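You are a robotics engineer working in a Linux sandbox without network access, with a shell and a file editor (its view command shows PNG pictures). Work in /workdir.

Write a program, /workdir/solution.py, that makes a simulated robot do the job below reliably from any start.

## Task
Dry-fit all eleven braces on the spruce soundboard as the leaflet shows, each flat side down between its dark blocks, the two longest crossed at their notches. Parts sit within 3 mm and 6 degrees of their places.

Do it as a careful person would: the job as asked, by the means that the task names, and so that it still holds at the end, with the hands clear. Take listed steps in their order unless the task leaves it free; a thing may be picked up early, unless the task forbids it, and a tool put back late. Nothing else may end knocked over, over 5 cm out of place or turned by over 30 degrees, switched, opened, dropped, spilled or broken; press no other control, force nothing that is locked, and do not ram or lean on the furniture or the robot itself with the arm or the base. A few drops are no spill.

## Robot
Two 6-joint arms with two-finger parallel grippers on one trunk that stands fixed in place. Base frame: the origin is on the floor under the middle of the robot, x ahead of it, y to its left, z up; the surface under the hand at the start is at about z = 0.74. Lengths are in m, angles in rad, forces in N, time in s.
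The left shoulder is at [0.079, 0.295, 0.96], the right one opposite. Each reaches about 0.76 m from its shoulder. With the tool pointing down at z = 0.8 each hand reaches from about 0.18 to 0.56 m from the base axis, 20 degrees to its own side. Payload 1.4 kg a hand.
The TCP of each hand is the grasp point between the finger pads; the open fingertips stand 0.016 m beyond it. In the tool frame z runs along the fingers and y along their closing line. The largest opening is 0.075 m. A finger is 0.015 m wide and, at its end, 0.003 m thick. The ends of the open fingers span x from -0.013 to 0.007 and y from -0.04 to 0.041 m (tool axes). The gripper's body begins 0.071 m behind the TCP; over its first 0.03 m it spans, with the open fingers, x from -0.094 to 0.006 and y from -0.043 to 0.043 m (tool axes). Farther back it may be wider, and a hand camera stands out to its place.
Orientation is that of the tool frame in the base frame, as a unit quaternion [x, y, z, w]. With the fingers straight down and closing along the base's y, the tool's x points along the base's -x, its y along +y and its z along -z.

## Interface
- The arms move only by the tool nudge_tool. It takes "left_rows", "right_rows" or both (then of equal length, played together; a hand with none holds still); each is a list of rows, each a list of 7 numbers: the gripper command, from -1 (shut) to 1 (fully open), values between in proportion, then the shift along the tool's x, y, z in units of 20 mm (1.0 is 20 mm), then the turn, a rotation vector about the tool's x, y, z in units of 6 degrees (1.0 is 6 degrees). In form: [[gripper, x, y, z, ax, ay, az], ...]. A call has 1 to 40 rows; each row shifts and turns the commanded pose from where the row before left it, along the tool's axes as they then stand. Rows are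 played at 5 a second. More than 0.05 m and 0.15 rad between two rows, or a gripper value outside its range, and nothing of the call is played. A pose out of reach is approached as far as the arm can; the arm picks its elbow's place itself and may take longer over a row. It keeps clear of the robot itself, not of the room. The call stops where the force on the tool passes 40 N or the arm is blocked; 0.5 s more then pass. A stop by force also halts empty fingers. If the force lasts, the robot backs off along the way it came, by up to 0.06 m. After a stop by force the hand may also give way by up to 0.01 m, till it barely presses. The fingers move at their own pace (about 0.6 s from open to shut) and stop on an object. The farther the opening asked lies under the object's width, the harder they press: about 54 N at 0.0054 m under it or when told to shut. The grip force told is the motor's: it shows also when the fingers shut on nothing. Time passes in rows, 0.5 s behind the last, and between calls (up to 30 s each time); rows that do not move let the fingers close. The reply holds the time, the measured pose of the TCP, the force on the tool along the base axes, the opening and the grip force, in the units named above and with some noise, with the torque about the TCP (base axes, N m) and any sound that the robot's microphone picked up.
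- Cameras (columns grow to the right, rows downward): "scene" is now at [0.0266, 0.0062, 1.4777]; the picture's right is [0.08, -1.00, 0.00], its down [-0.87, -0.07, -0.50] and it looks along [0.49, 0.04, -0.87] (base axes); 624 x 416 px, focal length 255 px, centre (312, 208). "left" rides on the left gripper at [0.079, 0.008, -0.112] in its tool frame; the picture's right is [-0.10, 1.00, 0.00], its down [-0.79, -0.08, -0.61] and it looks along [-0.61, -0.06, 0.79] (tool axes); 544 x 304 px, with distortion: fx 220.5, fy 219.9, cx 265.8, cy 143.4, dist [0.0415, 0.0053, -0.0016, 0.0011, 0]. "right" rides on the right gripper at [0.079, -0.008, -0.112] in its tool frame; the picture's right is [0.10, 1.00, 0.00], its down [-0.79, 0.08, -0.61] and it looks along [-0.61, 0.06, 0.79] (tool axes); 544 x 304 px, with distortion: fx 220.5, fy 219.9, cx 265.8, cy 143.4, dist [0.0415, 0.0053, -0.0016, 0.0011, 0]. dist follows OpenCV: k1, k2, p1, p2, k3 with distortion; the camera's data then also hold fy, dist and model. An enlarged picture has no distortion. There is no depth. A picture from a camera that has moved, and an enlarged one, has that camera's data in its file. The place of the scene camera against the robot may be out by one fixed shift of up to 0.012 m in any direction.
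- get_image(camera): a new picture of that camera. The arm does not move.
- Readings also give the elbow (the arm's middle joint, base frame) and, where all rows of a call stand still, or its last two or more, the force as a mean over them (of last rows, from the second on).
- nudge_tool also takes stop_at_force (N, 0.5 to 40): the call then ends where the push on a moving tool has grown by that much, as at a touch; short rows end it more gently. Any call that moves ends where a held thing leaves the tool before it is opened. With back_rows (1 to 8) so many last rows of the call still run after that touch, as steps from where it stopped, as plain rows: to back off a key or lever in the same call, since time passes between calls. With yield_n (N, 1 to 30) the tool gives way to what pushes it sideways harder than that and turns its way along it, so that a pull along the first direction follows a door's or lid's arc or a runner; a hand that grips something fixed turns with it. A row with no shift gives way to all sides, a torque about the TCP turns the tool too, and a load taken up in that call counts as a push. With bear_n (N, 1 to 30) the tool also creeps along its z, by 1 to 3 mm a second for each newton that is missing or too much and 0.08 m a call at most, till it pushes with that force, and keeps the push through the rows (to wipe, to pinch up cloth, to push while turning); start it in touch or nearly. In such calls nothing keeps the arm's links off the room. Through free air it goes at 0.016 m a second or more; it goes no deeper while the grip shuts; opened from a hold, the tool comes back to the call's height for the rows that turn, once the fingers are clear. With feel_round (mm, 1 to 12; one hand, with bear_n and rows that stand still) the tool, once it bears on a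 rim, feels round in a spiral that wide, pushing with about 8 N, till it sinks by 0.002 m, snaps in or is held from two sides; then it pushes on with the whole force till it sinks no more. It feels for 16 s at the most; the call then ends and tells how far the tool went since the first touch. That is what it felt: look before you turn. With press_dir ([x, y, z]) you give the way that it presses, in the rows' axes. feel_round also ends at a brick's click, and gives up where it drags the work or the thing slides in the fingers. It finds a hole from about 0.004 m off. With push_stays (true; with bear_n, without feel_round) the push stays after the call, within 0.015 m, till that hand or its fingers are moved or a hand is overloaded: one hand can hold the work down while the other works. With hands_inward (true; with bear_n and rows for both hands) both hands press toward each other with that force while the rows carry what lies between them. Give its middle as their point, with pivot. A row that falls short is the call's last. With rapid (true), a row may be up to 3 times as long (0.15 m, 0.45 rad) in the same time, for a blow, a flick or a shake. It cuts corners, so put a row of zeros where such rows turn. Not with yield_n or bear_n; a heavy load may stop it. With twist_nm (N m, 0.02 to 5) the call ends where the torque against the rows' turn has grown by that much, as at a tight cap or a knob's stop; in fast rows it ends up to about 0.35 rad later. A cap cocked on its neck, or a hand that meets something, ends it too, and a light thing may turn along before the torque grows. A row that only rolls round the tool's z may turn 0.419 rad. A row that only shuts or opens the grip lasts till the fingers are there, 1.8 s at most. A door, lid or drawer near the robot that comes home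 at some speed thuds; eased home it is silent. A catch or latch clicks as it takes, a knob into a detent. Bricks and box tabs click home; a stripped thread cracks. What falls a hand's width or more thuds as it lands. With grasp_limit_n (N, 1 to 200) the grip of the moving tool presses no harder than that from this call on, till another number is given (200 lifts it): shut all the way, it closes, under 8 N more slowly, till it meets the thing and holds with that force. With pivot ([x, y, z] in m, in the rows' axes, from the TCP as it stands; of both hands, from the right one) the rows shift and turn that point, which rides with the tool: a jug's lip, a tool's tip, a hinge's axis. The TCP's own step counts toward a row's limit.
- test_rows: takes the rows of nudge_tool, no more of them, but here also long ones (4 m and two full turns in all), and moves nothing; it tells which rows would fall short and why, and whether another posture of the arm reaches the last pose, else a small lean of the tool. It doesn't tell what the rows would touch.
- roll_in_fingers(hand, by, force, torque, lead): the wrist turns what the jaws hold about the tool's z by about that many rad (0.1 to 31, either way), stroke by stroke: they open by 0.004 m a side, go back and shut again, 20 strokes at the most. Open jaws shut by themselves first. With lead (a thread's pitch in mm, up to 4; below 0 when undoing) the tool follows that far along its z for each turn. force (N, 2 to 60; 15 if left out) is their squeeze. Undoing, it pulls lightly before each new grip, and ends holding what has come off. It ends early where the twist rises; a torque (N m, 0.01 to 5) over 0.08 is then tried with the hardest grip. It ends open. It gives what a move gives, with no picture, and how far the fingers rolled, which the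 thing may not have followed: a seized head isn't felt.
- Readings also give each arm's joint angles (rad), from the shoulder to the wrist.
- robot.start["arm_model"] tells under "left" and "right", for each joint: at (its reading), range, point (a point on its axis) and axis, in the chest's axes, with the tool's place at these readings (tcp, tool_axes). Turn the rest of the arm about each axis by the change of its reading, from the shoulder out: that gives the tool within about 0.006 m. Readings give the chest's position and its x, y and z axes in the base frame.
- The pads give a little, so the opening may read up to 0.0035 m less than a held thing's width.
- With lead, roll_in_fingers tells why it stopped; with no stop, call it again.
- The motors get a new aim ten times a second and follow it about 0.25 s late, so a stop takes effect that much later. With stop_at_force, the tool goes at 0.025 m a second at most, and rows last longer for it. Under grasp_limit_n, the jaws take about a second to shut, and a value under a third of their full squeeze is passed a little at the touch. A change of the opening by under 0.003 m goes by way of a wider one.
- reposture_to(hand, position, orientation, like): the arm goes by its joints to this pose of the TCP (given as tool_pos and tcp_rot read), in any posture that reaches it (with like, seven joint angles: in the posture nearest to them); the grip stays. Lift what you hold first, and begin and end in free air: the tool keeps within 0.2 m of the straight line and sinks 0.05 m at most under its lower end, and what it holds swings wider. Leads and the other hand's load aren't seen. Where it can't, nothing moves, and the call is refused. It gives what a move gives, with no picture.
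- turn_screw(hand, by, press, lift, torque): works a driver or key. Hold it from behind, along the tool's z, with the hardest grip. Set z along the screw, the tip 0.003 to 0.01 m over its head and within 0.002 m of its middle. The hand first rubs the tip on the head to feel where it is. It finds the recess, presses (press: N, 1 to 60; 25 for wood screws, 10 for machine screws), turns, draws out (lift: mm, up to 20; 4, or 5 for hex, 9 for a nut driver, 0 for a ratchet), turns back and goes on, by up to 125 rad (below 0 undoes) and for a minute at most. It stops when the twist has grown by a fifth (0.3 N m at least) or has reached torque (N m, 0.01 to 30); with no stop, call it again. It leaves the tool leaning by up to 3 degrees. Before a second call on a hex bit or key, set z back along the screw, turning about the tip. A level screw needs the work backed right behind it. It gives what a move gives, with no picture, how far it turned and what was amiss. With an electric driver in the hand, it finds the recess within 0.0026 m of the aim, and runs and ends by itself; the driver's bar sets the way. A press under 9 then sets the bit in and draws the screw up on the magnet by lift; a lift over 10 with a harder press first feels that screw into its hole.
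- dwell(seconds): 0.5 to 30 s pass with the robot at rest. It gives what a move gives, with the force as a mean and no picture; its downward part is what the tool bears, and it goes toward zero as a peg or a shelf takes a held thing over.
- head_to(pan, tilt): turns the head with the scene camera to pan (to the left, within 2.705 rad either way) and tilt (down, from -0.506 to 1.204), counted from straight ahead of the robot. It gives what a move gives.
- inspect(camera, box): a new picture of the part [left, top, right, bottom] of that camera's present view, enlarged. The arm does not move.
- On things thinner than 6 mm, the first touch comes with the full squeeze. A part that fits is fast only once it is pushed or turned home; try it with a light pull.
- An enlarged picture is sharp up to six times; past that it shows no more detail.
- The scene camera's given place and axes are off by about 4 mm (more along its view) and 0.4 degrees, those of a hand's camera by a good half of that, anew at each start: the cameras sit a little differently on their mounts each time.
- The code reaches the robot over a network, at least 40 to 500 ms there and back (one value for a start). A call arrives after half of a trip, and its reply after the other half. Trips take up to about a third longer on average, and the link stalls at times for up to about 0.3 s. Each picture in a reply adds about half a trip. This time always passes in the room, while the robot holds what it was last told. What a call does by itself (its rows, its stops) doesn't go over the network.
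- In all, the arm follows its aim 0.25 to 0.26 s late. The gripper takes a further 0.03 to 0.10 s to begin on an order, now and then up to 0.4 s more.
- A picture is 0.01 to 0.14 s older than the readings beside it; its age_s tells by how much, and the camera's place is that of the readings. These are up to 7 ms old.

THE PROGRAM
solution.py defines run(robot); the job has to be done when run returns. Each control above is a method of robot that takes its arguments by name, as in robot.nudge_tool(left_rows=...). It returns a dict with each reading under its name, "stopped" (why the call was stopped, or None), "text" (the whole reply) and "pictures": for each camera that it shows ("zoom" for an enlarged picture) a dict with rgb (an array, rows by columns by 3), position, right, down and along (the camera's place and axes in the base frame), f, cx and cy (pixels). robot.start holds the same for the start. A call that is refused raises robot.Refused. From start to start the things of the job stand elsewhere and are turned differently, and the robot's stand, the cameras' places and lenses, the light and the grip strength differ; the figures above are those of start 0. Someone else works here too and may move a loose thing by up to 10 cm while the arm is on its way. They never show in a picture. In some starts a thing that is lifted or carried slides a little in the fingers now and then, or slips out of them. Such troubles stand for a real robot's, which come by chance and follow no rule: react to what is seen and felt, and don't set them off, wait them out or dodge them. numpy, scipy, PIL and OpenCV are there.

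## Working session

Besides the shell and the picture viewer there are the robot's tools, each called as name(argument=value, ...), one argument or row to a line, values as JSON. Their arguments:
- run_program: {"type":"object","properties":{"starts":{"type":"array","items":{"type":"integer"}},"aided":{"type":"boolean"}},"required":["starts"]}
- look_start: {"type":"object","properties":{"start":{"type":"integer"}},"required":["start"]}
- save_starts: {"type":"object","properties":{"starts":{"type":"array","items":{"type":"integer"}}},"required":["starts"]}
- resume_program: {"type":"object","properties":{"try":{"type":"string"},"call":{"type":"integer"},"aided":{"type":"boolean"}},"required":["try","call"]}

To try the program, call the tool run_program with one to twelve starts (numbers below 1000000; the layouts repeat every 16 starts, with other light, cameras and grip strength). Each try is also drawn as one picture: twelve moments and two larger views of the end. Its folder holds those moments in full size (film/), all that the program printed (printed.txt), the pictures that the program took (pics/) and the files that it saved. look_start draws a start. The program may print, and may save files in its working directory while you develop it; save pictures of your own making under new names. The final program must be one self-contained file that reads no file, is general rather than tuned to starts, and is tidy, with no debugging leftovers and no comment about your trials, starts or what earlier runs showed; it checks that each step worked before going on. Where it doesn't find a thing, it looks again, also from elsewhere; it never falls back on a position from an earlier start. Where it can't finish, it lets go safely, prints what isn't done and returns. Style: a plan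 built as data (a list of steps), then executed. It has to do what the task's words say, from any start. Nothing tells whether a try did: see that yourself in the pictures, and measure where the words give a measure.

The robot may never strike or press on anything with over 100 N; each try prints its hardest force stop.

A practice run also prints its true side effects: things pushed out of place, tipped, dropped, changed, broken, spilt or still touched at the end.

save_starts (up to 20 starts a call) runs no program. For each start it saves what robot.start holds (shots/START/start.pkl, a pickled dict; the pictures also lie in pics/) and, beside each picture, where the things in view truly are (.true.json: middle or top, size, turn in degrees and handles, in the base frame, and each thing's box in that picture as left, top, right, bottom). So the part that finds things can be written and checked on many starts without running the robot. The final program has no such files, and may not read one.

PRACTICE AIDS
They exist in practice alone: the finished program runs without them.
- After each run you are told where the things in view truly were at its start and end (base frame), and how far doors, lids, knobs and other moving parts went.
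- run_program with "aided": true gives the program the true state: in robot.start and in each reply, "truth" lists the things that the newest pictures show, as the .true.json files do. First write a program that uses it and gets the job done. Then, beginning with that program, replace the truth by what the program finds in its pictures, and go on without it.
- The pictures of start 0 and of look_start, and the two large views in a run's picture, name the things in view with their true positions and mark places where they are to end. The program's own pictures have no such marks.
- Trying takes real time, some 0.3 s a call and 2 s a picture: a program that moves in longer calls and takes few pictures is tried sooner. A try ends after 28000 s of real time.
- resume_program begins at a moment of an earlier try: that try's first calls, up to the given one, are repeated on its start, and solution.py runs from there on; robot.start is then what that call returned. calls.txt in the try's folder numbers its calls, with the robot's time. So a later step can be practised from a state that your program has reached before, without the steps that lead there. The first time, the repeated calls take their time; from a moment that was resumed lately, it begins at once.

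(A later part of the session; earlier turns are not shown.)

```bash
cd /workdir && cat src/g_work.py
```

```text
# ---------------------------------------------------------------- doing the work

def viewpoints(arm, bench, random, count):
    """Tool poses over the soundboard whose views together tell most about an arm's errors."""
    blocks, bulk, ground = apply(bench.soundboard, BLOCKS.middles), arm.bulk(), bench.relief().widened(0.02)
    poses = []
    for _ in range(4000):
        at = apply(bench.soundboard, random.uniform((-0.2, -0.25, 0), (0.15, 0.25, 0)))
        out = at - arm.model.shoulder[:3, 3]
        heading, pitch, roll = random.uniform((-1.8, -0.3, -0.3), (1.8, 0.7, 0.3))
        T = pose(tool_turn(math.atan2(out[1], out[0]) + heading, pitch, roll), at)
        T = shifted(T, (random.uniform(0.815, 0.86) - apply(T, bulk)[:, 2].min()) * EZ)
        X, points = apply(inv(T @ arm.model.mount), blocks), apply(T, bulk)
        seen = (np.abs(X[:, :2]) < X[:, 2:] * (1.1, 0.6)).all(1) & (X[:, 2] < 0.35)
        if seen.sum() >= 24 and arm.model.strain(T) < 0.2 and (points[:, 2] > ground.at(points) + 0.03).all():
            poses.append(T)
            if len(poses) == 200:
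                break
    lessons = [arm.model.camera(inverse(arm.hand, T)[0], np.zeros(6))[1] / ArmModel.SCATTER[:, None] for T in poses]
    covariance, chosen = arm.model.covariance, []
    for _ in range(min(count, len(poses))):
        best = np.argmax([np.linalg.slogdet(np.eye(6) + J @ covariance @ J.T)[1] for J in lessons])
        J = lessons.pop(best)
        chosen.append(poses.pop(best))
        covariance = np.linalg.inv(np.linalg.inv(covariance) + J.T @ J)
    return sorted(chosen, key=lambda T: inverse(arm.hand, T)[0][5])


def side_view(arm, bench, brace, here, random):
    """A tool pose, near the pose here, from which the hand's camera sees a brace's flank."""
    points, bulk = apply(brace.T, brace.shape.middles[::3]), arm.bulk()
    changes = random.normal(size=(1500, 6)) * (0.08, 0.08, 0, 0.25, 0.25, 0.7)
    poses = np.tile(here, (len(changes), 1, 1))
    poses[:, :3, :3] = Rotation.from_rotvec(changes[:, 3:]).as_matrix() @ here[:3, :3]
    poses[:, :3, 3] += changes[:, :3]
    poses[:, 2, 3] += arm.CRUISE_Z - apply_each(poses, bulk)[..., 2].min(1)
    cameras = poses @ arm.model.mount
    X = apply_each(np.linalg.inv(cameras), points)
    right, down = np.abs(X[..., 0]) / X[..., 2], X[..., 1] / X[..., 2]
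    seen = (X[..., 2] > 0) & (right < 1.1) & (down > -0.56) & (down < np.clip(right - 0.6, -0.22, 0.5))
    seen &= ~bench.relief(brace).hides(points, cameras[:, None, :3, 3])
    eye = apply(inv(brace.shape.footing(brace.T)[0]), cameras[:, :3, 3])
    flank = np.minimum(np.abs(unit(eye[:, 1:])[:, 0]), 0.75)
    worth = (seen * (seen[:, :1] + 1) * (seen[:, -1:] + 1) / np.maximum(X[..., 2], 0.15)).mean(1) * flank
    around = apply_each(poses, bulk)
    costs = arm.model.strain(poses) + np.linalg.norm(changes * (3, 3, 0, 0.5, 0.5, 0.3), axis=1) - 0.15 * worth
    costs[(around[..., 2] < bench.ground.widened(0.02).at(around) + 0.02).any(1)] = np.inf
    return poses[costs.argmin()] if costs.min() < np.inf else here


def lookout(arms, bench, place, random):
    """An arm, and a tool pose from which its camera looks down on a place; None if there is none."""
    angles = random.uniform((-math.pi, -0.5, -0.3), (math.pi, 0.5, 0.3), (400, 3))
    poses, found = np.array([pose(R) for R in itertools.starmap(tool_turn, angles)]), []
    for arm in arms:
        cameras, placed = poses @ arm.model.mount, poses.copy()
        placed[:, :3, 3] = place - apply_each(cameras, np.array([[0, -0.11, 0.27]]))[:, 0]
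        around = apply_each(placed, arm.bulk())
        clear = (around[..., 2] > np.maximum(bench.ground.widened(0.02).at(around) + 0.02, arm.CRUISE_Z)).all(1)
        found += [(arm, T) for T in placed[clear & (arm.model.strain(placed) < 0.5)]]
    return found[random.integers(len(found))] if found else None


class Inspector:
    """Finds out from pictures where the hands are, and how a brace lies or is held."""
    SLIDES = np.array([0, 6, -6, 13, -13, 21, -21, 31, -31]) * DEG

    def __init__(self, eyes, arms, bench):
        self.eyes, self.arms, self.bench = eyes, arms, bench

    def align(self, view, reaches):
        """Lays a view on the blocks that it shows. False if they are not where they were."""
        loads = view.paint([solid for arm in self.arms.values() for solid in arm.load_solids()], 5)
        blocks = self.bench.blocks_in(view, hidden=view.hidden | loads)
        for spread in (None, (4 * MM, 4 * MM, 3 * MM, 0.02, 0.02, 0.02)):
            if spread:
                hunt([blocks], view.camera, np.minimum(spread, 4 * np.sqrt(np.diag(view.camera.covariance))))
            fit([blocks], reaches)
            if blocks.share() >= 0.5:
                return True
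            view.camera.undo_fit()
            if len(blocks.miss) < 40:
                return True
        return False

    def view_from(self, arm):
        """A view from a hand. The blocks in it, if any, tell where the hand is."""
        view = self.eyes.hand(arm)
        view.aligned = self.align(view, [6, 3, 2, 2])
        return view

    def view_from_head(self, shape, T):
        """A close view from the scene camera, trusted the less the farther it is from the blocks."""
        view = self.eyes.scene(apply(T, shape.corners), 1500.0)
        astray = MM + 0.003 * np.linalg.norm(T[:3, 3] - self.bench.soundboard[:3, 3])
        view.camera = Body(view.T, on_table(astray, 0.001))
        view.aligned = self.align(view, [5, 3, 2])
        return view

    def view_across(self, watcher, shape, T):
        """A close view from the side, by the camera of the hand that waits."""
        blocks = apply(self.bench.soundboard, BLOCKS.middles)
        nearest = blocks[np.argsort(np.linalg.norm(blocks - T[:3, 3], axis=1))[:24]]
        view = self.eyes.hand(watcher, np.vstack([apply(T, shape.corners), nearest]))
        view.aligned = self.align(view, [12, 8, 5, 3, 2])
        if view.aligned:
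            watcher.trust(view.camera)
        return view

    def locate(self, brace, views):
        """Finds how a brace lies, from a view from the head and views from a hand. Returns the last one's camera."""
        shape, relief = brace.shape, self.bench.relief(brace)
        footing, lies = shape.footing(brace.T)
        ray = views[0].T[:3, 3] - footing[:3, 3]

        def trial(body, reaches, credit):
            sightings = [Sighting(view.taken_by(view.camera.as_fitted()), shape, body, relief) for view in views]
            fit(sightings, reaches)
            return likeness(sightings) + credit, sightings

        trials = [trial(seated_body(shape, seat), [3, 2, 2], 0.12) for seat in self.bench.seats_near(brace)]
        for rise, quarter in itertools.product((0, 8 * MM), (lies + np.arange(4)) % 4):
            body = resting_body(shape, shifted(footing, ray * rise / ray[2]) @ shape.rolled(quarter), 5 * MM, 3 * MM)
            trials.append(trial(body, [8, 5, 3, 2, 2], -shape.DOUBTS[quarter]))
        sightings = max(trials, key=lambda outcome: outcome[0])[1]
        fit(sightings, [2])
        if likeness(sightings[1:]) < 0.45 or sightings[-1].belied():
            brace.T, brace.last_place = None, footing[:3, 3]
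            raise Setback(f"the {shape.name} does not lie where it was")
        brace.T = sightings[0].body.T
        return sightings[-1].view.camera

    def look_in_hand(self, arm, slides=SLIDES):
        """Finds how the brace sits in the fingers, and where the hand is. False if the pictures do not tell."""
        shape, T, watcher = arm.load.shape, arm.T @ arm.hold, self.arms[OTHER[arm.hand]]
        views = [self.view_from(arm), self.view_from_head(shape, T), self.view_across(watcher, shape, T)]
        if arm.has_lost_load():
            raise Setback(f"the {shape.name} slipped out of the fingers")
        if sum(not view.aligned for view in views) > 1:
            raise Setback("the soundboard is not where it was")
        views[2].hidden |= views[2].paint([solid for brace in self.bench.lying() for solid in brace.solids()], 1)
        pads = pose((arm.hold @ inv(shape.rolled(gripped_quarter(arm.hold))))[:3, :3], PAD_POINT)
        relief = self.bench.relief()

        def trial(slide, spread, reaches):
            copies = [view.taken_by(view.camera.as_fitted()) for view in views if view.aligned or view is views[0]]
            grip = Body(inv(arm.model.mount) @ pads @ pose(rot(slide * EY)), spread, copies[0].camera)
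            body = Body(inv(pads) @ arm.hold, parent=grip)
            sightings = [Sighting(view, shape, body, relief) for view in copies]
            fit(sightings, reaches)
            return sightings

        best = trial(0, [3 * MM, 1.5 * MM, 1.5 * MM, 0.02, 0.025, 0.006], [7, 4, 3, 2, 2])
        if evidence(best[1:]) < 15 + 0.25 * sum(len(sighting.miss) for sighting in best[1:]):
            slid = [trial(slide, [8 * MM, 1.5 * MM, 4 * MM, 0.02, 0.08, 0.006], [14, 9, 6, 4, 3, 2]) for slide in slides]
            best = max([best] + slid, key=lambda sightings: evidence(sightings) + 6 * (sightings is best))
        fit(best, [2])
        if any(sighting.belied() for sighting in best):
            return False
        arm.trust(best[0].view.camera)
        arm.hold = inv(arm.T) @ best[0].body.T
        return True


class Workshop:
    """The robot at the bench. The actions that steps name are its methods."""
    TRIES = 12
    # A brace that has landed on its blocks is drawn to and fro till it drops in: along it, across it and round.
    GROPING = np.array([(0, -4, 0), (0, 4, 1.5), (4, 0, -1.5), (-4, 0, 0), (0, -5, -1.5), (0, 5, 0)]) * (MM, MM, DEG)
    BEARING, PULLS = 3.0, (0.6, 1.2, 1.8, 2.4)  # Newtons.

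    def __init__(self, robot):
        link = Link(robot)
        self.arms = {hand: Arm(link, hand) for hand in HANDS}
        self.bench = Bench()
        self.eyes = Eyes(link, self.arms, self.bench)
        self.inspector = Inspector(self.eyes, self.arms, self.bench)
        self.random = np.random.default_rng(0)
        self.spruce = {hand: [] for hand in HANDS}  # Its colour in each hand's camera.
        self.setbacks = 0

    # ------------------------------------------------------------ executing a plan

    def perform(self, steps):
        for step in steps:
            getattr(self, step.action)(*step.details)

    def accomplish(self, step):
        """Performs a step till it has worked. False if it never does."""
        setback = None
        for self.setbacks in range(self.TRIES):
            try:
                if setback:
                    self.recover(setback)
                self.perform([step])
                return True
            except Setback as error:
                setback = error
                print(f"setback: {setback}")
        return False

    def recover(self, setback):
        """Gets the hands clear and empty, and the knowledge of the table up to date."""
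        for arm in self.arms.values():
            if arm.has_lost_load():
                arm.load.held, arm.load.last_place, arm.load = False, (arm.T @ arm.hold)[:3, 3], None
            arm.rise()
            arm.anchor()
        if not isinstance(setback, Rethink):
            self.survey()
        for arm in self.arms.values():
            if arm.load is not None:
                self.perform(self.steps_to_unload(arm))
                self.survey()

    def travel(self, arm, goal):
        """Takes one arm to a pose, after the other has made way."""
        self.arms[OTHER[arm.hand]].park(self.bench.ground)
        arm.travel(goal, self.bench.ground)

    # ------------------------------------------------------------ looking

    def get_ready(self):
        self.eyes.turn_head(0.0, 1.0)
        for arm in self.arms.values():
            arm.anchor()
        self.survey()

    def survey(self):
        """Takes the arms aside and finds the soundboard and the braces anew."""
        self.stand_clear()
        if self.eyes.wide is None or not self.bench.update(self.eyes.scene()):
            self.eyes.turn_head(*self.random.uniform((-0.15, 0.9), (0.15, 1.1)))
            raise Setback("the soundboard is not to be seen")

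    def stand_clear(self):
        for arm in sorted(self.arms.values(), key=lambda arm: arm.load is not None):
            arm.park(self.bench.ground)

    def calibrate(self, arm):
        """Learns an arm's errors from its camera's views of the blocks."""
        soundboard = self.bench.soundboard
        arm.model.forget()
        for T in viewpoints(arm, self.bench, self.random, 12):
            self.travel(arm, shifted(T, 0.02 * (len(arm.model.samples) < 3) * EZ))
            view = self.eyes.hand(arm)
            view.camera = Body(view.T, [0.03] * 3 + [0.15] * 3)
            blocks = self.bench.blocks_in(view)
            hunt([blocks], view.camera, 1.3 * arm.model.doubt(*arm.state()) + MM)
            fit([blocks], [5, 3, 2, 2])
            if blocks.share() > 0.7:
                arm.model.learn(*arm.state(), view.T, view.camera.covariance)
                self.spruce[arm.hand] += self.bench.spruce_colours(view)
        self.survey()
        if np.linalg.norm(offset(soundboard, self.bench.soundboard) * [1, 1, 1, 0, 0, 0.2]) > MM:
            raise Rethink("the soundboard was moved while it served as the measure")
        if len(arm.model.samples) < 8:
            raise Rethink(f"the {arm.hand} camera did not find the soundboard often enough")

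    def search(self, brace):
        """Looks for a missing brace with the hands' cameras: round where it last was, then all over the table."""
        places = [(x, y, TRAY_Z) for y in np.linspace(-0.56, 0.56, 6) for x in (0.3, 0.5, 0.7)]
        if brace.last_place is not None:
            near = brace.last_place[:2] + self.random.normal(size=(6, 2)) * np.linspace(0, 0.08, 6)[:, None]
            places = [(x, y, TRAY_Z) for x, y in near] + places
        for arm in self.arms.values():
            arm.opening = arm.WIDEST
        for arm, T in filter(None, (lookout(self.arms.values(), self.bench, place, self.random) for place in places)):
            self.travel(arm, T)
            self.bench.find_braces(self.inspector.view_from(arm), self.spruce[arm.hand])
            if brace.T is not None:
                return
        raise Setback(f"the {brace.shape.name} is nowhere to be seen")

    def approach(self, arm, brace, T):
        """Goes to above the tool pose T, looking at a brace on the way. Returns T as it follows that brace."""
        views, seemed = [self.inspector.view_from_head(brace.shape, brace.T)], brace.T
        arm.opening = arm.WIDEST
        for station in (side_view(arm, self.bench, brace, arm.lifted(T), self.random), arm.lifted(T)):
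            self.travel(arm, station)
            views.append(self.inspector.view_from(arm))
        was_loose = brace in self.bench.loose()
        arm.trust(self.inspector.locate(brace, views))
        if was_loose and brace not in self.bench.loose() or np.linalg.norm(offset(seemed, brace.T)[3:]) > 25 * DEG:
            raise Rethink(f"the {brace.shape.name} lies otherwise than it seemed")
        return brace.T @ inv(seemed) @ T

    # ------------------------------------------------------------ handling

    def pick_up(self, brace, pick):
        arm = pick.arm
        ready, room = self.approach(arm, brace, brace.T @ pick.ready), Room(self.bench.relief(brace))
        brace.attempts += 1
        if not room.admits(arm, ready, pick.span + 3 * MM):
            raise Rethink(f"the chosen grip on the {brace.shape.name} does not fit")
        arm.opening = room.opening(ready, pick.span)
        arm.settle(shifted(ready, (brace.shape.height + 10 * MM) * EZ))
        arm.creep(shifted(ready, MM * EZ), 2 * MM)
        arm.home_in(ready, MM)
        if pick.span > pick.width + 2 * MM:
            arm.creep(brace.T @ pick.grip, MM, -0.5 * self.BEARING * EZ)
        self.close_on(brace, pick, brace.T @ pick.grip)
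        arm.rise()
        brace.attempts = 0

    def close_on(self, brace, pick, goal):
        arm = pick.arm
        arm.set_opening(0)
        if not arm.grips(pick.width):
            arm.set_opening(max(pick.span, arm.sense("finger_gap")) + 8 * MM)
            raise Setback(f"the fingers did not get hold of the {brace.shape.name}")
        arm.load, arm.hold = brace, squared(brace.shape, inv(arm.T) @ goal @ pick.hold)
        brace.T, brace.held = None, True

    def let_go(self, arm, T):
        """Opens the fingers a little round a brace that rests at T, and draws them up and away."""
        brace, width = arm.load, arm.load.shape.across(gripped_quarter(arm.hold))[0]
        arm.relax()
        arm.set_opening(Room(self.bench.relief()).opening(shifted(arm.T, 2 * MM * EZ), width))
        arm.load, brace.T, brace.held = None, T, False
        arm.rise()

    def put_down(self, arm, T):
        self.travel(arm, arm.lifted(T @ inv(arm.hold)))
        planned = carrying(arm.load.shape, T, arm.hold)
        self.inspector.look_in_hand(arm)
        goal = carrying(arm.load.shape, T, arm.hold)
        if not Room(self.bench.relief()).admits(arm, goal, arm.sense("finger_gap")):
            goal = planned
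        arm.settle(shifted(goal, 0.025 * EZ))
        arm.creep(shifted(goal, 3 * MM * EZ), 2 * MM)
        arm.creep(goal, MM, -self.BEARING * EZ)
        self.let_go(arm, T)

    def insert(self, arm, seat):
        """Lowers the held brace between its blocks, lets go once it is down, and checks that it sits."""
        brace = arm.load
        self.travel(arm, arm.lifted(carrying(brace.shape, seat, arm.hold)))
        for _ in range(3):
            if self.lower(arm, seat):
                break
            arm.rise()
        else:
            raise Setback(f"the {brace.shape.name} does not go down between its blocks")
        self.let_go(arm, seat)
        arm.set_opening(arm.WIDEST)
        views = [self.inspector.view_from(arm)]
        self.travel(arm, side_view(arm, self.bench, brace, arm.aim, self.random))
        views.append(self.inspector.view_from(arm))
        self.stand_clear()
        self.inspector.locate(brace, [self.inspector.view_from_head(brace.shape, seat)] + views)
        if not sits(brace.shape, brace.T, seat):
            raise Setback(f"the {brace.shape.name} does not sit between its blocks")
        brace.T = seat

    def lower(self, arm, seat):
        """One try to bring the held brace down into its seat. True if it is down.

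        The short cross brace first straddles the long one beside its notch, which guides it lengthwise.
        """
        shape, room = arm.load.shape, Room(self.bench.relief())
        landing = seat @ pose(None, np.array([0, 6, 5]) * MM * (shape is SHORT_CROSS))

        def look():
            if not (self.inspector.look_in_hand(arm) and room.admits(arm, carrying(shape, seat, arm.hold), shape.width)):
                raise Rethink(f"the {shape.name} needs a new grip")

        look()
        arm.settle(carrying(shape, shifted(landing, 22 * MM * EZ), arm.hold))
        look()
        arm.creep(carrying(shape, landing, arm.hold), 1.5 * MM)
        self.bear_down(arm, seat, landing)
        for low_enough in (2.8 * MM, 1.3 * MM):
            if standing_off(arm, seat)[2] > 12 * MM:
                break
            self.grope(arm, seat, low_enough)
            self.inspector.look_in_hand(arm, slides=())
            if standing_off(arm, seat)[2] < 1.8 * MM:
                return True
        return False

    def bear_down(self, arm, seat, T, pull=np.zeros(3)):
        """Presses the held brace lightly on what it rests on, aiming it at the pose T as seen from above."""
        T = shifted(T, (seat[2, 3] + max(standing_off(arm, seat)[2] - MM, 0) - T[2, 3]) * EZ)
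        point = apply(arm.hold, bearing_point(arm.load.shape))
        arm.creep(carrying(arm.load.shape, T, arm.hold), 0.7 * MM, pull - self.BEARING * EZ, point)

    def grope(self, arm, seat, low_enough):
        """Draws the held brace over its seat, each time pulling harder till the friction yields, until it is down."""
        for along, across, turn in self.GROPING:
            start = standing_off(arm, seat)
            if start[2] < low_enough:
                return
            if along and arm.load.shape is SHORT_CROSS:
                continue
            target = np.array([along, across, start[2]])
            way = unit(target - start)
            for pull in self.PULLS:
                self.bear_down(arm, seat, seat @ pose(rot(turn * EZ), target), pull * seat[:3, :3] @ way)
                left = target - standing_off(arm, seat)
                if left[2] > 1.2 * MM or left @ way < MM:
                    break
            self.bear_down(arm, seat, seat)

    def hand_over(self, giver, T, pick):
        brace, taker = giver.load, pick.arm
        self.travel(giver, T @ inv(giver.hold))
        planned = giver.hold
        if not self.inspector.look_in_hand(giver) or np.linalg.norm(offset(planned, giver.hold) * [1, 1, 1, 0.05, 0.05, 0.05]) > 5 * MM:
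            raise Rethink(f"the {brace.shape.name} needs a new grip")
        goal = giver.T @ giver.hold @ pick.grip
        taker.opening = pick.width + 0.024
        taker.travel(goal @ STAND_OFF, self.bench.ground, giver)
        try:
            taker.settle(between(goal, goal @ STAND_OFF, 0.6))
            taker.creep(goal, 2.5 * MM)
            taker.home_in(goal, MM)
            self.close_on(brace, pick, goal)
            giver.set_opening(giver.sense("finger_gap") + 0.02)
            giver.load = None
        finally:
            leaving = giver if giver.load is None else taker
            leaving.load, leaving.opening = None, max(leaving.opening, 0.025)
            leaving.glide(leaving.aim @ STAND_OFF, 8 * MM)
        giver.travel(giver.lifted(giver.parking), self.bench.ground, taker)

    def nudge(self, brace, arm, start, end):
        """Slides a brace along the table with the shut fingers, which go from start to end."""
        shift = (self.approach(arm, brace, start) - start)[:3, 3]
        start, end, arm.opening = shifted(start, shift), shifted(end, shift), 0.0
        arm.settle(shifted(start, 0.025 * EZ))
        arm.creep(start, 1.5 * MM, -self.BEARING / 3 * EZ)
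        arm.creep(end, 2 * MM, -self.BEARING / 3 * EZ)
        arm.rise()
        before = brace.T
        self.survey()
        if brace.T is not None and distance(before, brace.T, brace.shape.length / 2) < 5 * MM:
            brace.attempts += 1
            raise Rethink(f"the {brace.shape.name} did not shift")
        brace.attempts = 0

    # ------------------------------------------------------------ the job

    def fit_brace(self, slot):
        """Seats a brace in this slot, after any brace before it that has come out again."""
        for _ in range(8):
            due = [s for s in self.bench.empty_slots() if LEAFLET_ORDER.index(s) <= LEAFLET_ORDER.index(slot)]
            if not due:
                return
            steps = self.steps_toward(due[0])
            self.perform(steps)
            if steps[-1].action in ("insert", "put_down"):
                self.survey()
        raise Setback(f"the {slot.shape.name} gets no nearer to its place")

    def planner(self, brace, slot):
        return Planner(self.arms, self.bench, brace, slot, self.random, 0.4 * self.setbacks)

    def steps_toward(self, slot):
        options = []
        for brace in self.bench.loose():
            if brace.shape is slot.shape:
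                obstacle = self.bench.first_to_clear(brace, slot)
                option = (self.planner(obstacle, None) if obstacle else self.planner(brace, slot)).from_table()
                options.append(option and Option(option.cost + Planner.DETOUR_COST * bool(obstacle), option.steps))
        if any(options):
            return cheapest(options).steps
        for brace in self.bench.missing():
            if brace.shape is slot.shape:
                return [Step("search", (brace,))]
        raise Setback(f"the hands cannot get at the {slot.shape.name}")

    def steps_to_unload(self, arm):
        """Steps that put the held brace on a free spot. If it has turned far in the fingers, the table turns it back."""
        shape = arm.load.shape
        slot = next((slot for slot in self.bench.empty_slots() if slot.shape is shape), None)
        planner, usual = self.planner(arm.load, slot), grips(shape, gripped_quarter(arm.hold))[0]
        nearest = min(usual, key=lambda G: np.linalg.norm(offset(G, inv(arm.hold)) * [20, 20, 20, 1, 1, 1]))
        for arm.hold in (arm.hold, inv(nearest)):
            option = planner.onto_spot(arm, arm.hold)
            if option:
                return option.steps
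        raise Setback(f"there is no free spot for the {shape.name}")

    def let_go_anywhere(self):
        """The last resort for a brace that is still held: lowers it on whatever lies over the table's middle."""
        for arm in self.arms.values():
            if arm.load is not None:
                shape, middle = arm.load.shape, self.bench.soundboard[:3, 3]
                spots = [pose(rot(yaw * EZ), middle + (x, y, 0)) @ shape.rolled(gripped_quarter(arm.hold))
                         for x, y, yaw in self.random.uniform((-0.1, -0.3, -math.pi), (0, 0.3, math.pi), (300, 3))]
                poses = carrying(shape, spots, arm.hold)
                self.travel(arm, arm.lifted(poses[arm.model.strain(poses).argmin()]))
                points = apply(arm.T, arm.bulk())
                arm.creep(shifted(arm.T, (self.bench.relief().at(points) - points[:, 2]).max() * EZ), 2 * MM)
                self.let_go(arm, arm.T @ arm.hold)


def run(robot):
    workshop = Workshop(robot)
    plan = [Step("get_ready", ())]
    plan += [Step("calibrate", (arm,)) for arm in workshop.arms.values()]
    plan += [Step("fit_brace", (slot,)) for slot in LEAFLET_ORDER]
    if not all(workshop.accomplish(step) for step in plan):
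        for step in (Step("let_go_anywhere", ()), Step("stand_clear", ())):
            workshop.accomplish(step)
    undone = [slot.shape.name for slot in workshop.bench.empty_slots()]
    print("Not fitted: " + ", ".join(undone) if undone else "All eleven braces sit between their blocks.")
```

```bash
cd /workdir && cat src/f_plan.py
```

```text
# ---------------------------------------------------------------- choosing grips and places

TIP_HEIGHT = 2 * MM
STAND_OFF = pose(None, -0.05 * EZ)
PITCHES = np.array([0, 14, -14, 27, -27, 37, 44, 48]) * DEG
ROLLS = np.outer([8, 16, 24, 32, 40], [1, -1]).ravel() * DEG
PLAYS = np.array([0, 2.5, 4.5, 7, 10]) * MM  # Room between a brace and each open finger ...
PLAY_COSTS = np.array([np.inf, 2.0, 0.5, 0.1, 0])  # ... and what speaks against having no more.


@functools.cache
def grips(shape, quarter):
    """The grips from above on a brace rolled by quarter: tool poses in its frame, widths held and costs."""
    reach, found = shape.length / 2 - 9 * MM, []
    for x in np.linspace(-reach, reach, 2 * min(int(reach / (3 * MM)), 16) + 1):
        height = shape.top(x)
        if abs(x - shape.notch) < 15 * MM or height < (0.75 * shape.height if quarter % 2 else min(10.5 * MM, shape.height)):
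            continue
        for heading, pitch in itertools.product((0, math.pi), PITCHES):
            R = tool_turn(heading, pitch)
            G = inv(shape.rolled(quarter)) @ pose(R, (x - (R @ PAD_POINT)[0], 0, TIP_HEIGHT - (PAD @ R[2]).min()))
            if quarter % 2:
                G[2, 3] = height / 2
            marks = apply(inv(G), shape.marks)
            mark_in_view = ((marks[:, 0] > 0.008) & (marks[:, 0] < 0.06)).any()
            cost = pitch ** 2 + 10 * (x / shape.length) ** 2 + 4 * abs(x) + 0.15 * (not mark_in_view)
            on_taper = quarter % 2 and height < shape.height
            found.append((G, height if quarter % 2 else shape.width, cost + on_taper))
    return tuple(np.array(column) for column in zip(*found))


def bearing_point(shape):
    """Where a brace first bears on something as it goes into its seat."""
    return (shape.notch if shape is SHORT_CROSS else 0) * EX


def standing_off(arm, seat):
    """How far the held brace's bearing point is from its place, in the seat's axes."""
    point = apply(arm.hold, bearing_point(arm.load.shape))
    return (apply(arm.T, point) - apply(carrying(arm.load.shape, seat, arm.hold), point)) @ seat[:3, :3]


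def leverage(shape, G):
    """What speaks against seating a brace with the grips G: far from where it bears, it turns in the fingers."""
    lever = G[..., 0, :] @ np.r_[PAD_POINT, 1] - bearing_point(shape)[0]
    return np.square(lever / (0.035 if shape is SHORT_CROSS else 0.06))


def gripped_quarter(hold):
    """The roll in which a held brace would lie if it were put down with the fingers from above."""
    return round(math.atan2(-hold[2, 1], -hold[2, 2]) / (math.pi / 2)) % 4


def squared(shape, hold):
    """A brace's pose in the tool's axes once the closing pads have centred it and turned it flat to them."""
    footing = hold @ inv(shape.rolled(gripped_quarter(hold)))
    grip = apply(inv(hold), PAD_POINT)[0] * EX
    grip[2] = shape.top(grip[0]) / 2
    across = footing[:3, 1] * np.sign(footing[1, 1])
    R = rot(unit(np.cross(across, EY)) * math.acos(min(across[1], 1.0))) @ hold[:3, :3]
    return pose(R, apply(hold, grip) * [1, 0, 1] - R @ grip)


def carrying(shape, poses, hold):
    """The tool poses that bring a held brace to resting poses, or just above if the fingertips stand out below it."""
    tips = apply(shape.rolled(gripped_quarter(hold)) @ inv(hold), PAD)[:, 2].min()
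    return pose(None, max(-tips, 0) * EZ) @ np.asarray(poses) @ inv(hold)


def swept_by_hand(count):
    """Points over the hand and over what its fingers sweep as they open: round the pads, and count times across them."""
    rims = [np.vstack([np.linspace(a, b, 5) for a, b in zip(half, half[1:])]) for half in (FINGER[:6], FINGER[:5:-1])]
    return np.vstack([filled(HAND_SOLIDS, 5)] + [(x, part * (0.018 + thick), z) for part in np.linspace(-1, 1, count + 3)
                                                 for x, z, thick in np.linspace(*rims, count).reshape(-1, 3)])


@functools.cache
def stroke_postures():
    """Many ways to hold the tool at five points of a stroke, and what speaks against each.

    The tips of the shut fingers rest on the origin, and the arm points along x.
    """
    random, count, stages = np.random.default_rng(0), 6000, []
    tilts = np.column_stack([random.normal(0, 0.3, count), random.uniform(-1.15, 0.5, count), np.zeros(count)])
    upright = np.array([tool_turn(heading) for heading in random.uniform(-2.2, 2.2, count)])
    for righting in np.linspace(0, random.uniform(0, 0.35, (count, 1)), 5):
        poses = np.tile(np.eye(4), (count, 1, 1))
        poses[:, :3, :3] = Rotation.from_rotvec(tilts * (1 - righting)).as_matrix() @ upright
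        poses[:, :3, 3] = -poses[:, :3, :3] @ FINGERTIP
        poses[:, 2, 3] -= apply_each(poses, Room.FINGERS)[..., 2].min(1)
        stages.append(poses)
    return np.array(stages), np.square(tilts).sum(1)


def nudges(shape, quarter):
    """Ways to shift a lying brace with shut fingers, in its footing's frame: the point touched, and the change."""
    reach, width = shape.length / 2, shape.across(quarter)[0]
    swings = (0.45, 40 * DEG), (1.0, 0.012 / reach)  # A free brace turns near its middle, one at a wall about its end.
    for end, side, (part, angle) in itertools.product((-1, 1), (-1, 1), swings):
        pivot = pose(None, -part * end * reach * EX)
        swing = pivot @ pose(rot(-end * side * angle * EZ)) @ inv(pivot)
        yield np.array([end * (reach - 10 * MM), side * width / 2, 0]), swing
    for sign, far in itertools.product((-1, 1), (0.025, 0.06)):
        yield sign * reach * EX, pose(None, -sign * far * EX)
        yield sign * width / 2 * EY, pose(None, -sign * far * EY)


def best_of_each_turn(poses, costs, span=1.0):
    """Among grips with a finite cost, the cheapest one for each orientation and each span (m) along the brace."""
    best = {}
    for i in np.argsort(costs):
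        if np.isfinite(costs[i]):
            best.setdefault((*np.round(poses[i][:3, :3], 2).ravel(), round(poses[i][0, 3] / span)), i)
    return list(best.values())


def cheapest(options):
    return min((option for option in options if option), key=lambda option: option.cost, default=None)


class Room:
    """Tells where a hand fits among the things on the table."""
    RIM = np.vstack([np.linspace(a, b, 5) for a, b in zip(FINGER, FINGER[1:])])
    FINGERS = np.array([(x, side * (1e-6 + outer * thick), z) for x, z, thick in RIM
                        for outer in (0, 1) for side in (-1, 1)])
    HAND = filled(HAND_SOLIDS)

    def __init__(self, relief):
        self.relief, self.near, self.far = relief, relief.widened(MM), relief.widened(12 * MM)

    def fingers_fit(self, poses, gaps):
        points = apply_each(poses, self.FINGERS + np.reshape(gaps, (-1, 1, 1)) / 2 * np.sign(self.FINGERS) * EY)
        return (points[..., 2] > self.near.at(points) - MM).all(1)

    def fits(self, poses, gaps):
        points = apply_each(poses, self.HAND)
        return (points[..., 2] > self.far.at(points) + 4 * MM).all(1) & self.fingers_fit(poses, gaps)

    def play(self, poses, widths):
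        """For tool poses round things of these widths: the index of the largest play that the fingers can have."""
        wider = [self.fingers_fit(poses, widths + 2 * play) for play in PLAYS[1:]]
        return np.cumprod(wider, 0).sum(0) * self.fits(poses, widths)

    def opening(self, T, width):
        return width + 2 * PLAYS[max(self.play(T[None], width)[0], 1)]

    def admits(self, arm, T, gap):
        """Whether a tool pose will do, if only just."""
        return arm.model.strain(inv(arm.drift) @ T, ArmModel.WORKING) < np.inf and self.fits(shifted(T, MM * EZ)[None], gap)

    def effort(self, arm, poses, widths):
        """What speaks against each of these tool poses; infinite where the hand cannot get or does not fit."""
        effort = arm.model.strain(poses)
        able = np.isfinite(effort)
        effort[able] += PLAY_COSTS[self.play(poses[able], np.broadcast_to(widths, len(poses))[able])]
        return effort


Step = collections.namedtuple("Step", "action details")  # A method of Workshop, and its arguments.
Option = collections.namedtuple("Option", "cost steps")
Pick = collections.namedtuple("Pick", "cost arm ready span grip width hold")
Pick.__doc__ = """The tool's poses in the brace's frame, open round a span and shut on a width, and the hold it gets."""


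class Planner:
    """Chooses the steps that bring one brace into its slot or nearer to it; without a slot, out of the way."""
    REGRIP_COST, HAND_OVER_COST, NUDGE_COST, DETOUR_COST = 1.2, 3.0, 4.0, 9.0
    RUN_UPS = (18 * MM, 0), (13 * MM, 0.5), (9 * MM, 1.5)  # Before a nudge, and what speaks against each.
    GIVING, TAKING = cKDTree(swept_by_hand(10)), swept_by_hand(2)

    def __init__(self, arms, bench, brace, slot, random, whim=0.0):
        self.arms, self.bench, self.brace, self.shape, self.random = arms, bench, brace, brace.shape, random
        self.whim = whim  # How much chance has a say, so that a choice that has failed is not made again and again.
        self.room, self.crowded = Room(bench.relief(without=brace)), Room(bench.relief())
        self.seats = [] if slot is None else slot.seats(bench.soundboard)

    def from_table(self):
        """The best way on from where the brace lies, or None."""
        picks = self.picks(self.brace.T) or self.picks(self.brace.T, ROLLS)
        doubt = picks[0].cost + 2 * self.brace.attempts if picks else np.inf
        if doubt > self.NUDGE_COST:
            nudge = self.nudge()
            if not picks or nudge and nudge.cost < doubt:
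                return nudge

        def after(pick, option):
            return option and Option(pick.cost + option.cost, [Step("pick_up", (self.brace, pick))] + option.steps)

        best = cheapest(after(pick, self.into_slot(pick.arm, pick.hold)) for pick in picks)
        for arm in self.arms.values():
            own = [pick for pick in picks if pick.arm is arm]
            span = self.shape.length / 5
            for i in best_of_each_turn([inv(pick.hold) for pick in own], [pick.cost for pick in own], span):
                limit = best.cost - own[i].cost if best else np.inf
                best = cheapest([best, after(own[i], self.from_hand(arm, own[i].hold, limit))])
        return best or self.nudge()

    def from_hand(self, arm, hold, limit=np.inf):
        """The best way on with the brace held so, or None. Ways that cost more than limit may be left out."""
        best = self.into_slot(arm, hold)
        for way, least in ((self.onto_spot, self.REGRIP_COST), (self.into_other_hand, self.HAND_OVER_COST)):
            if least < min(limit, best.cost if best else np.inf):
                best = cheapest([best, way(arm, hold)])
        return best

    def picks(self, T, rolls=(0,)):
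        """The ways to grip the brace at the pose T, best first. A rolled tool reaches farther across a brace."""
        quarter = self.shape.footing(T)[1]
        (G, widths, costs), lying = grips(self.shape, quarter), self.shape.rolled(quarter)
        (width, height), found = self.shape.across(quarter), []
        for arm, roll in itertools.product(self.arms.values(), rolls):
            sin, cos, above = abs(math.sin(roll)), math.cos(roll), height - TIP_HEIGHT
            bite = above * cos - width * sin  # How far the upper finger gets past the brace's edge.
            if bite < 1.1 * MM:
                continue
            tip = pose(None, (0, -np.sign(roll) * width / 2, TIP_HEIGHT))
            shut = tip @ pose(rot(roll * EX)) @ inv(tip)
            wider = width * (cos - 1) + above * sin
            ready = shifted(shut @ pose(None, np.sign(roll) * wider / 2 * EY), 4.5 * MM * sin * EZ)
            ready, shut = (inv(lying) @ change @ lying @ G for change in (ready, shut))
            totals = costs + self.room.effort(arm, T @ ready, widths + wider) + abs(2 * roll) + (3 * roll) ** 4
            totals += max(4 - bite / MM, 0) ** 3 + self.whim * self.random.random(len(G))
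            found += [Pick(totals[i], arm, ready[i], widths[i] + wider, shut[i], widths[i], inv(G[i]))
                      for i in np.flatnonzero(totals < np.inf)]
        return sorted(found, key=lambda pick: pick.cost)

    def into_slot(self, arm, hold):
        if not self.seats or gripped_quarter(hold):
            return None
        efforts = self.room.effort(arm, carrying(self.shape, self.seats, hold), self.shape.width)
        if efforts.min() == np.inf:
            return None
        step = Step("insert", (arm, self.seats[efforts.argmin()]))
        return Option(efforts.min() + leverage(self.shape, inv(hold)), [step])

    def free_spots(self):
        """Level places with room round them, as footing frames, and what speaks against going on from each."""
        xs, ys, yaws = np.arange(0.2, 0.66, 0.015), np.arange(-0.66, 0.67, 0.015), np.arange(0, 360, 15) * DEG
        spots = np.repeat([pose(rot(yaw * EZ)) for yaw in yaws], len(xs) * len(ys), 0)
        spots[:, :2, 3] = np.tile(list(itertools.product(xs, ys)), (len(yaws), 1))
        spots[:, 2, 3] = self.room.relief.at(spots[:, :3, 3])
        spots = spots[spots[:, 2, 3] < SOUNDBOARD_Z - MM]
        lowest = Relief(-self.room.relief.heights * self.bench.clear).widened(self.shape.width / 2 + 10 * MM)
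        along = np.linspace(*self.shape.ends, int(self.shape.length / (8 * MM)) + 2)

        def has_room(margin):
            highest = self.room.relief.widened(self.shape.width / 2 + margin)
            return highest.at(apply_each(spots, along)).max(1) < spots[:, 2, 3] + MM

        spots = spots[lowest.at(apply_each(spots, np.linspace(*self.shape.ends, 5) * 0.7)).max(1) < MM - spots[:, 2, 3]]
        spots = spots[has_room(4 * MM)]
        remote = np.linalg.norm(spots[:, :2, 3] - (0.33, 0), axis=1)
        onward = self.DETOUR_COST + 10 * remote if self.seats else np.zeros(len(spots))
        G, widths, costs = grips(self.shape, 0)
        for arm, seat in itertools.product(self.arms.values(), self.seats):
            totals = costs + self.room.effort(arm, seat @ G, widths) + leverage(self.shape, G)
            for i in best_of_each_turn(G, totals, span=0.1):
                onward = np.minimum(onward, totals[i] + 3 * arm.model.strain(spots @ G[i]))
        return spots, onward + remote + 3 * ~has_room(12 * MM)

    def onto_spot(self, arm, hold):
        """Puts the brace down where it can be gripped anew."""
        spots, onward = self.free_spots
        quarter = gripped_quarter(hold)
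        lying = spots @ self.shape.rolled(quarter)
        poses = carrying(self.shape, lying, hold)
        best = np.argsort(onward + 2 * arm.model.strain(poses))[:60]
        totals = onward[best] + 2 * self.room.effort(arm, poses[best], self.shape.across(quarter)[0])
        if not np.isfinite(totals).any():
            return None
        cost = totals.min() + self.REGRIP_COST + self.DETOUR_COST * min(quarter, 4 - quarter)
        return Option(cost, [Step("put_down", (arm, lying[best[totals.argmin()]]))])

    def into_other_hand(self, giver, hold):
        """Hands the brace over in the air. The new grip is from its top or, if that is too far round, its side."""
        taker = self.arms[OTHER[giver.hand]]
        G, widths, costs = grips(self.shape, 1 if gripped_quarter(hold) == 2 else 0)
        gaps = np.minimum(self.GIVING.query(apply_each(hold @ G, self.TAKING), distance_upper_bound=0.03)[0], 0.03)
        tips = self.TAKING[:, 2] > -0.035
        spare = np.minimum(gaps[:, tips].min(1) - 5 * MM, gaps[:, ~tips].min(1) - 16 * MM)
        costs = np.where(spare > 0, costs + 1.4 - 100 * spare, np.inf)
        if self.seats and gripped_quarter(hold) != 2:
            efforts = [self.room.effort(taker, seat @ G, widths) for seat in self.seats]
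            ranks = costs + np.minimum(np.min(efforts, 0) + leverage(self.shape, G), 2 * self.REGRIP_COST)
        else:
            ranks = costs
        options = []
        for i in best_of_each_turn(G, ranks)[:6]:
            cost, T = self.meeting_place(giver, inv(hold), taker, G[i])
            then = cost < np.inf and cheapest(way(taker, inv(G[i])) for way in (self.into_slot, self.onto_spot))
            if then:
                step = Step("hand_over", (giver, T, Pick(0, taker, G[i], widths[i], G[i], widths[i], inv(G[i]))))
                options.append(Option(self.HAND_OVER_COST + costs[i] + cost + then.cost, [step] + then.steps))
        return cheapest(options)

    def meeting_place(self, giver, giving, taker, taking):
        """The cost of the best pose in the air for a brace that two hands grip so, and that pose."""
        up = -unit((giving[:3, 2] + taking[:3, 2]) * [0, 1, 1])
        level = pose(np.array([EX, np.cross(up, EX), up])) @ pose(None, -(giving[:3, 3] + taking[:3, 3]) / 2)
        frames = np.tile(np.eye(4), (1500, 1, 1))
        angles = self.random.uniform(-1, 1, (len(frames), 2)) * (0.3, math.pi)
        frames[:, :3, :3] = Rotation.from_euler("xz", angles).as_matrix()
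        frames[:, :3, 3] = self.random.uniform((0.28, -0.3, 0.82), (0.6, 0.3, 0.82), (len(frames), 3))
        totals = angles[:, 0] ** 2 + 3 * np.linalg.norm(frames[:, :2, 3] - self.bench.soundboard[:2, 3], axis=1) + 0.8
        parts = [(giver, frames @ level @ giving), (taker, frames @ level @ taking)]
        for arm, poses in parts:
            totals += arm.model.strain(poses) + arm.model.strain(poses @ STAND_OFF)
            totals -= 2 * SIDE[arm.hand] * apply_each(poses, WRIST_IN_TOOL[None])[:, 0, 1]
        for i in np.argsort(totals)[:min(8, np.isfinite(totals).sum())]:
            one, other = (arm.limbs_at(poses[i]) for arm, poses in parts)
            if cKDTree(one).query(other)[0].min() > 0.05 and all(self.room.play(p[[i]], 0.03) for _, p in parts):
                return totals[i], frames[i] @ level
        return np.inf, None

    def nudge(self):
        """Where no good grip fits, the shut fingers shift the brace along the table toward where one does."""
        (footing, quarter), options = self.shape.footing(self.brace.T), []
        for touch, change in nudges(self.shape, quarter):
            onward = self.prospect([footing @ between(np.eye(4), change, part) @ self.shape.rolled(quarter)
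                                    for part in np.linspace(0.15, 1, 7)])
            if onward == np.inf:
                continue
            first, last, chance = apply(footing, touch), apply(footing @ change, touch), self.random.random()
            for arm, (run_up, doubt) in itertools.product(self.arms.values(), self.RUN_UPS):
                option = self.stroke(arm, first - run_up * unit(last - first), last)
                if option:
                    doubt += self.NUDGE_COST + onward + (self.whim + 2 * self.brace.attempts) * chance
                    options.append(Option(option.cost + doubt, option.steps))
        return cheapest(options)

    def stroke(self, arm, first, last):
        """The best way to draw an arm's shut fingers along the table from one point to another, or None."""
        (postures, costs), out = stroke_postures(), first - arm.model.shoulder[:3, 3]
        way = [pose(rot(math.atan2(out[1], out[0]) * EZ), at + MM * EZ) @ poses
               for at, poses in zip(np.linspace(first, last, len(postures)), postures)]
        totals = costs + arm.model.strain(way[0]) + arm.model.strain(way[-1])
        able = np.argsort(totals)[:min(300, np.isfinite(totals).sum())]
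        for poses in way:
            able = able[self.room.fits(poses[able], 0)]
        if not len(able):
            return None
        grazing = ~self.crowded.fingers_fit(pose(None, 3 * MM * unit(last - first)) @ way[0][able], 0)
        totals = 0.5 * totals[able] + grazing
        best = able[totals.argmin()]
        return Option(totals.min(), [Step("nudge", (self.brace, arm, way[0][best], way[-1][best]))])

    def prospect(self, way):
        """What speaks against sliding the brace along these poses, and against going on from the last."""
        swept = apply_each(np.array(way), self.shape.edges[:, 0])
        walls = -Relief(-self.room.relief.heights).widened(MM).at(swept)
        supported = lookup(self.bench.clear, Relief.GRID.pixels(swept[-1])).mean()
        if (walls > swept[..., 2] + 3 * MM).any() or supported < 0.75:
            return np.inf
        picks = self.picks(way[-1]) or self.picks(way[-1], ROLLS)
        risk_of_toppling = 20 * abs(offset(self.brace.T, way[-1])[1])
        farther = self.remoteness(way[-1]) - self.remoteness(self.brace.T)
        onward = min(picks[0].cost if picks else np.inf, 2 * self.DETOUR_COST + 150 * farther)
        return risk_of_toppling + 40 * farther + onward

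    def remoteness(self, T):
        """How far a pose lies outside the ring round a shoulder in which an arm works with ease."""
        reaches = [np.linalg.norm((arm.model.shoulder - T)[:2, 3]) for arm in self.arms.values()]
        return min(max(reach - 0.52, 0.28 - reach, 0) for reach in reaches)
```

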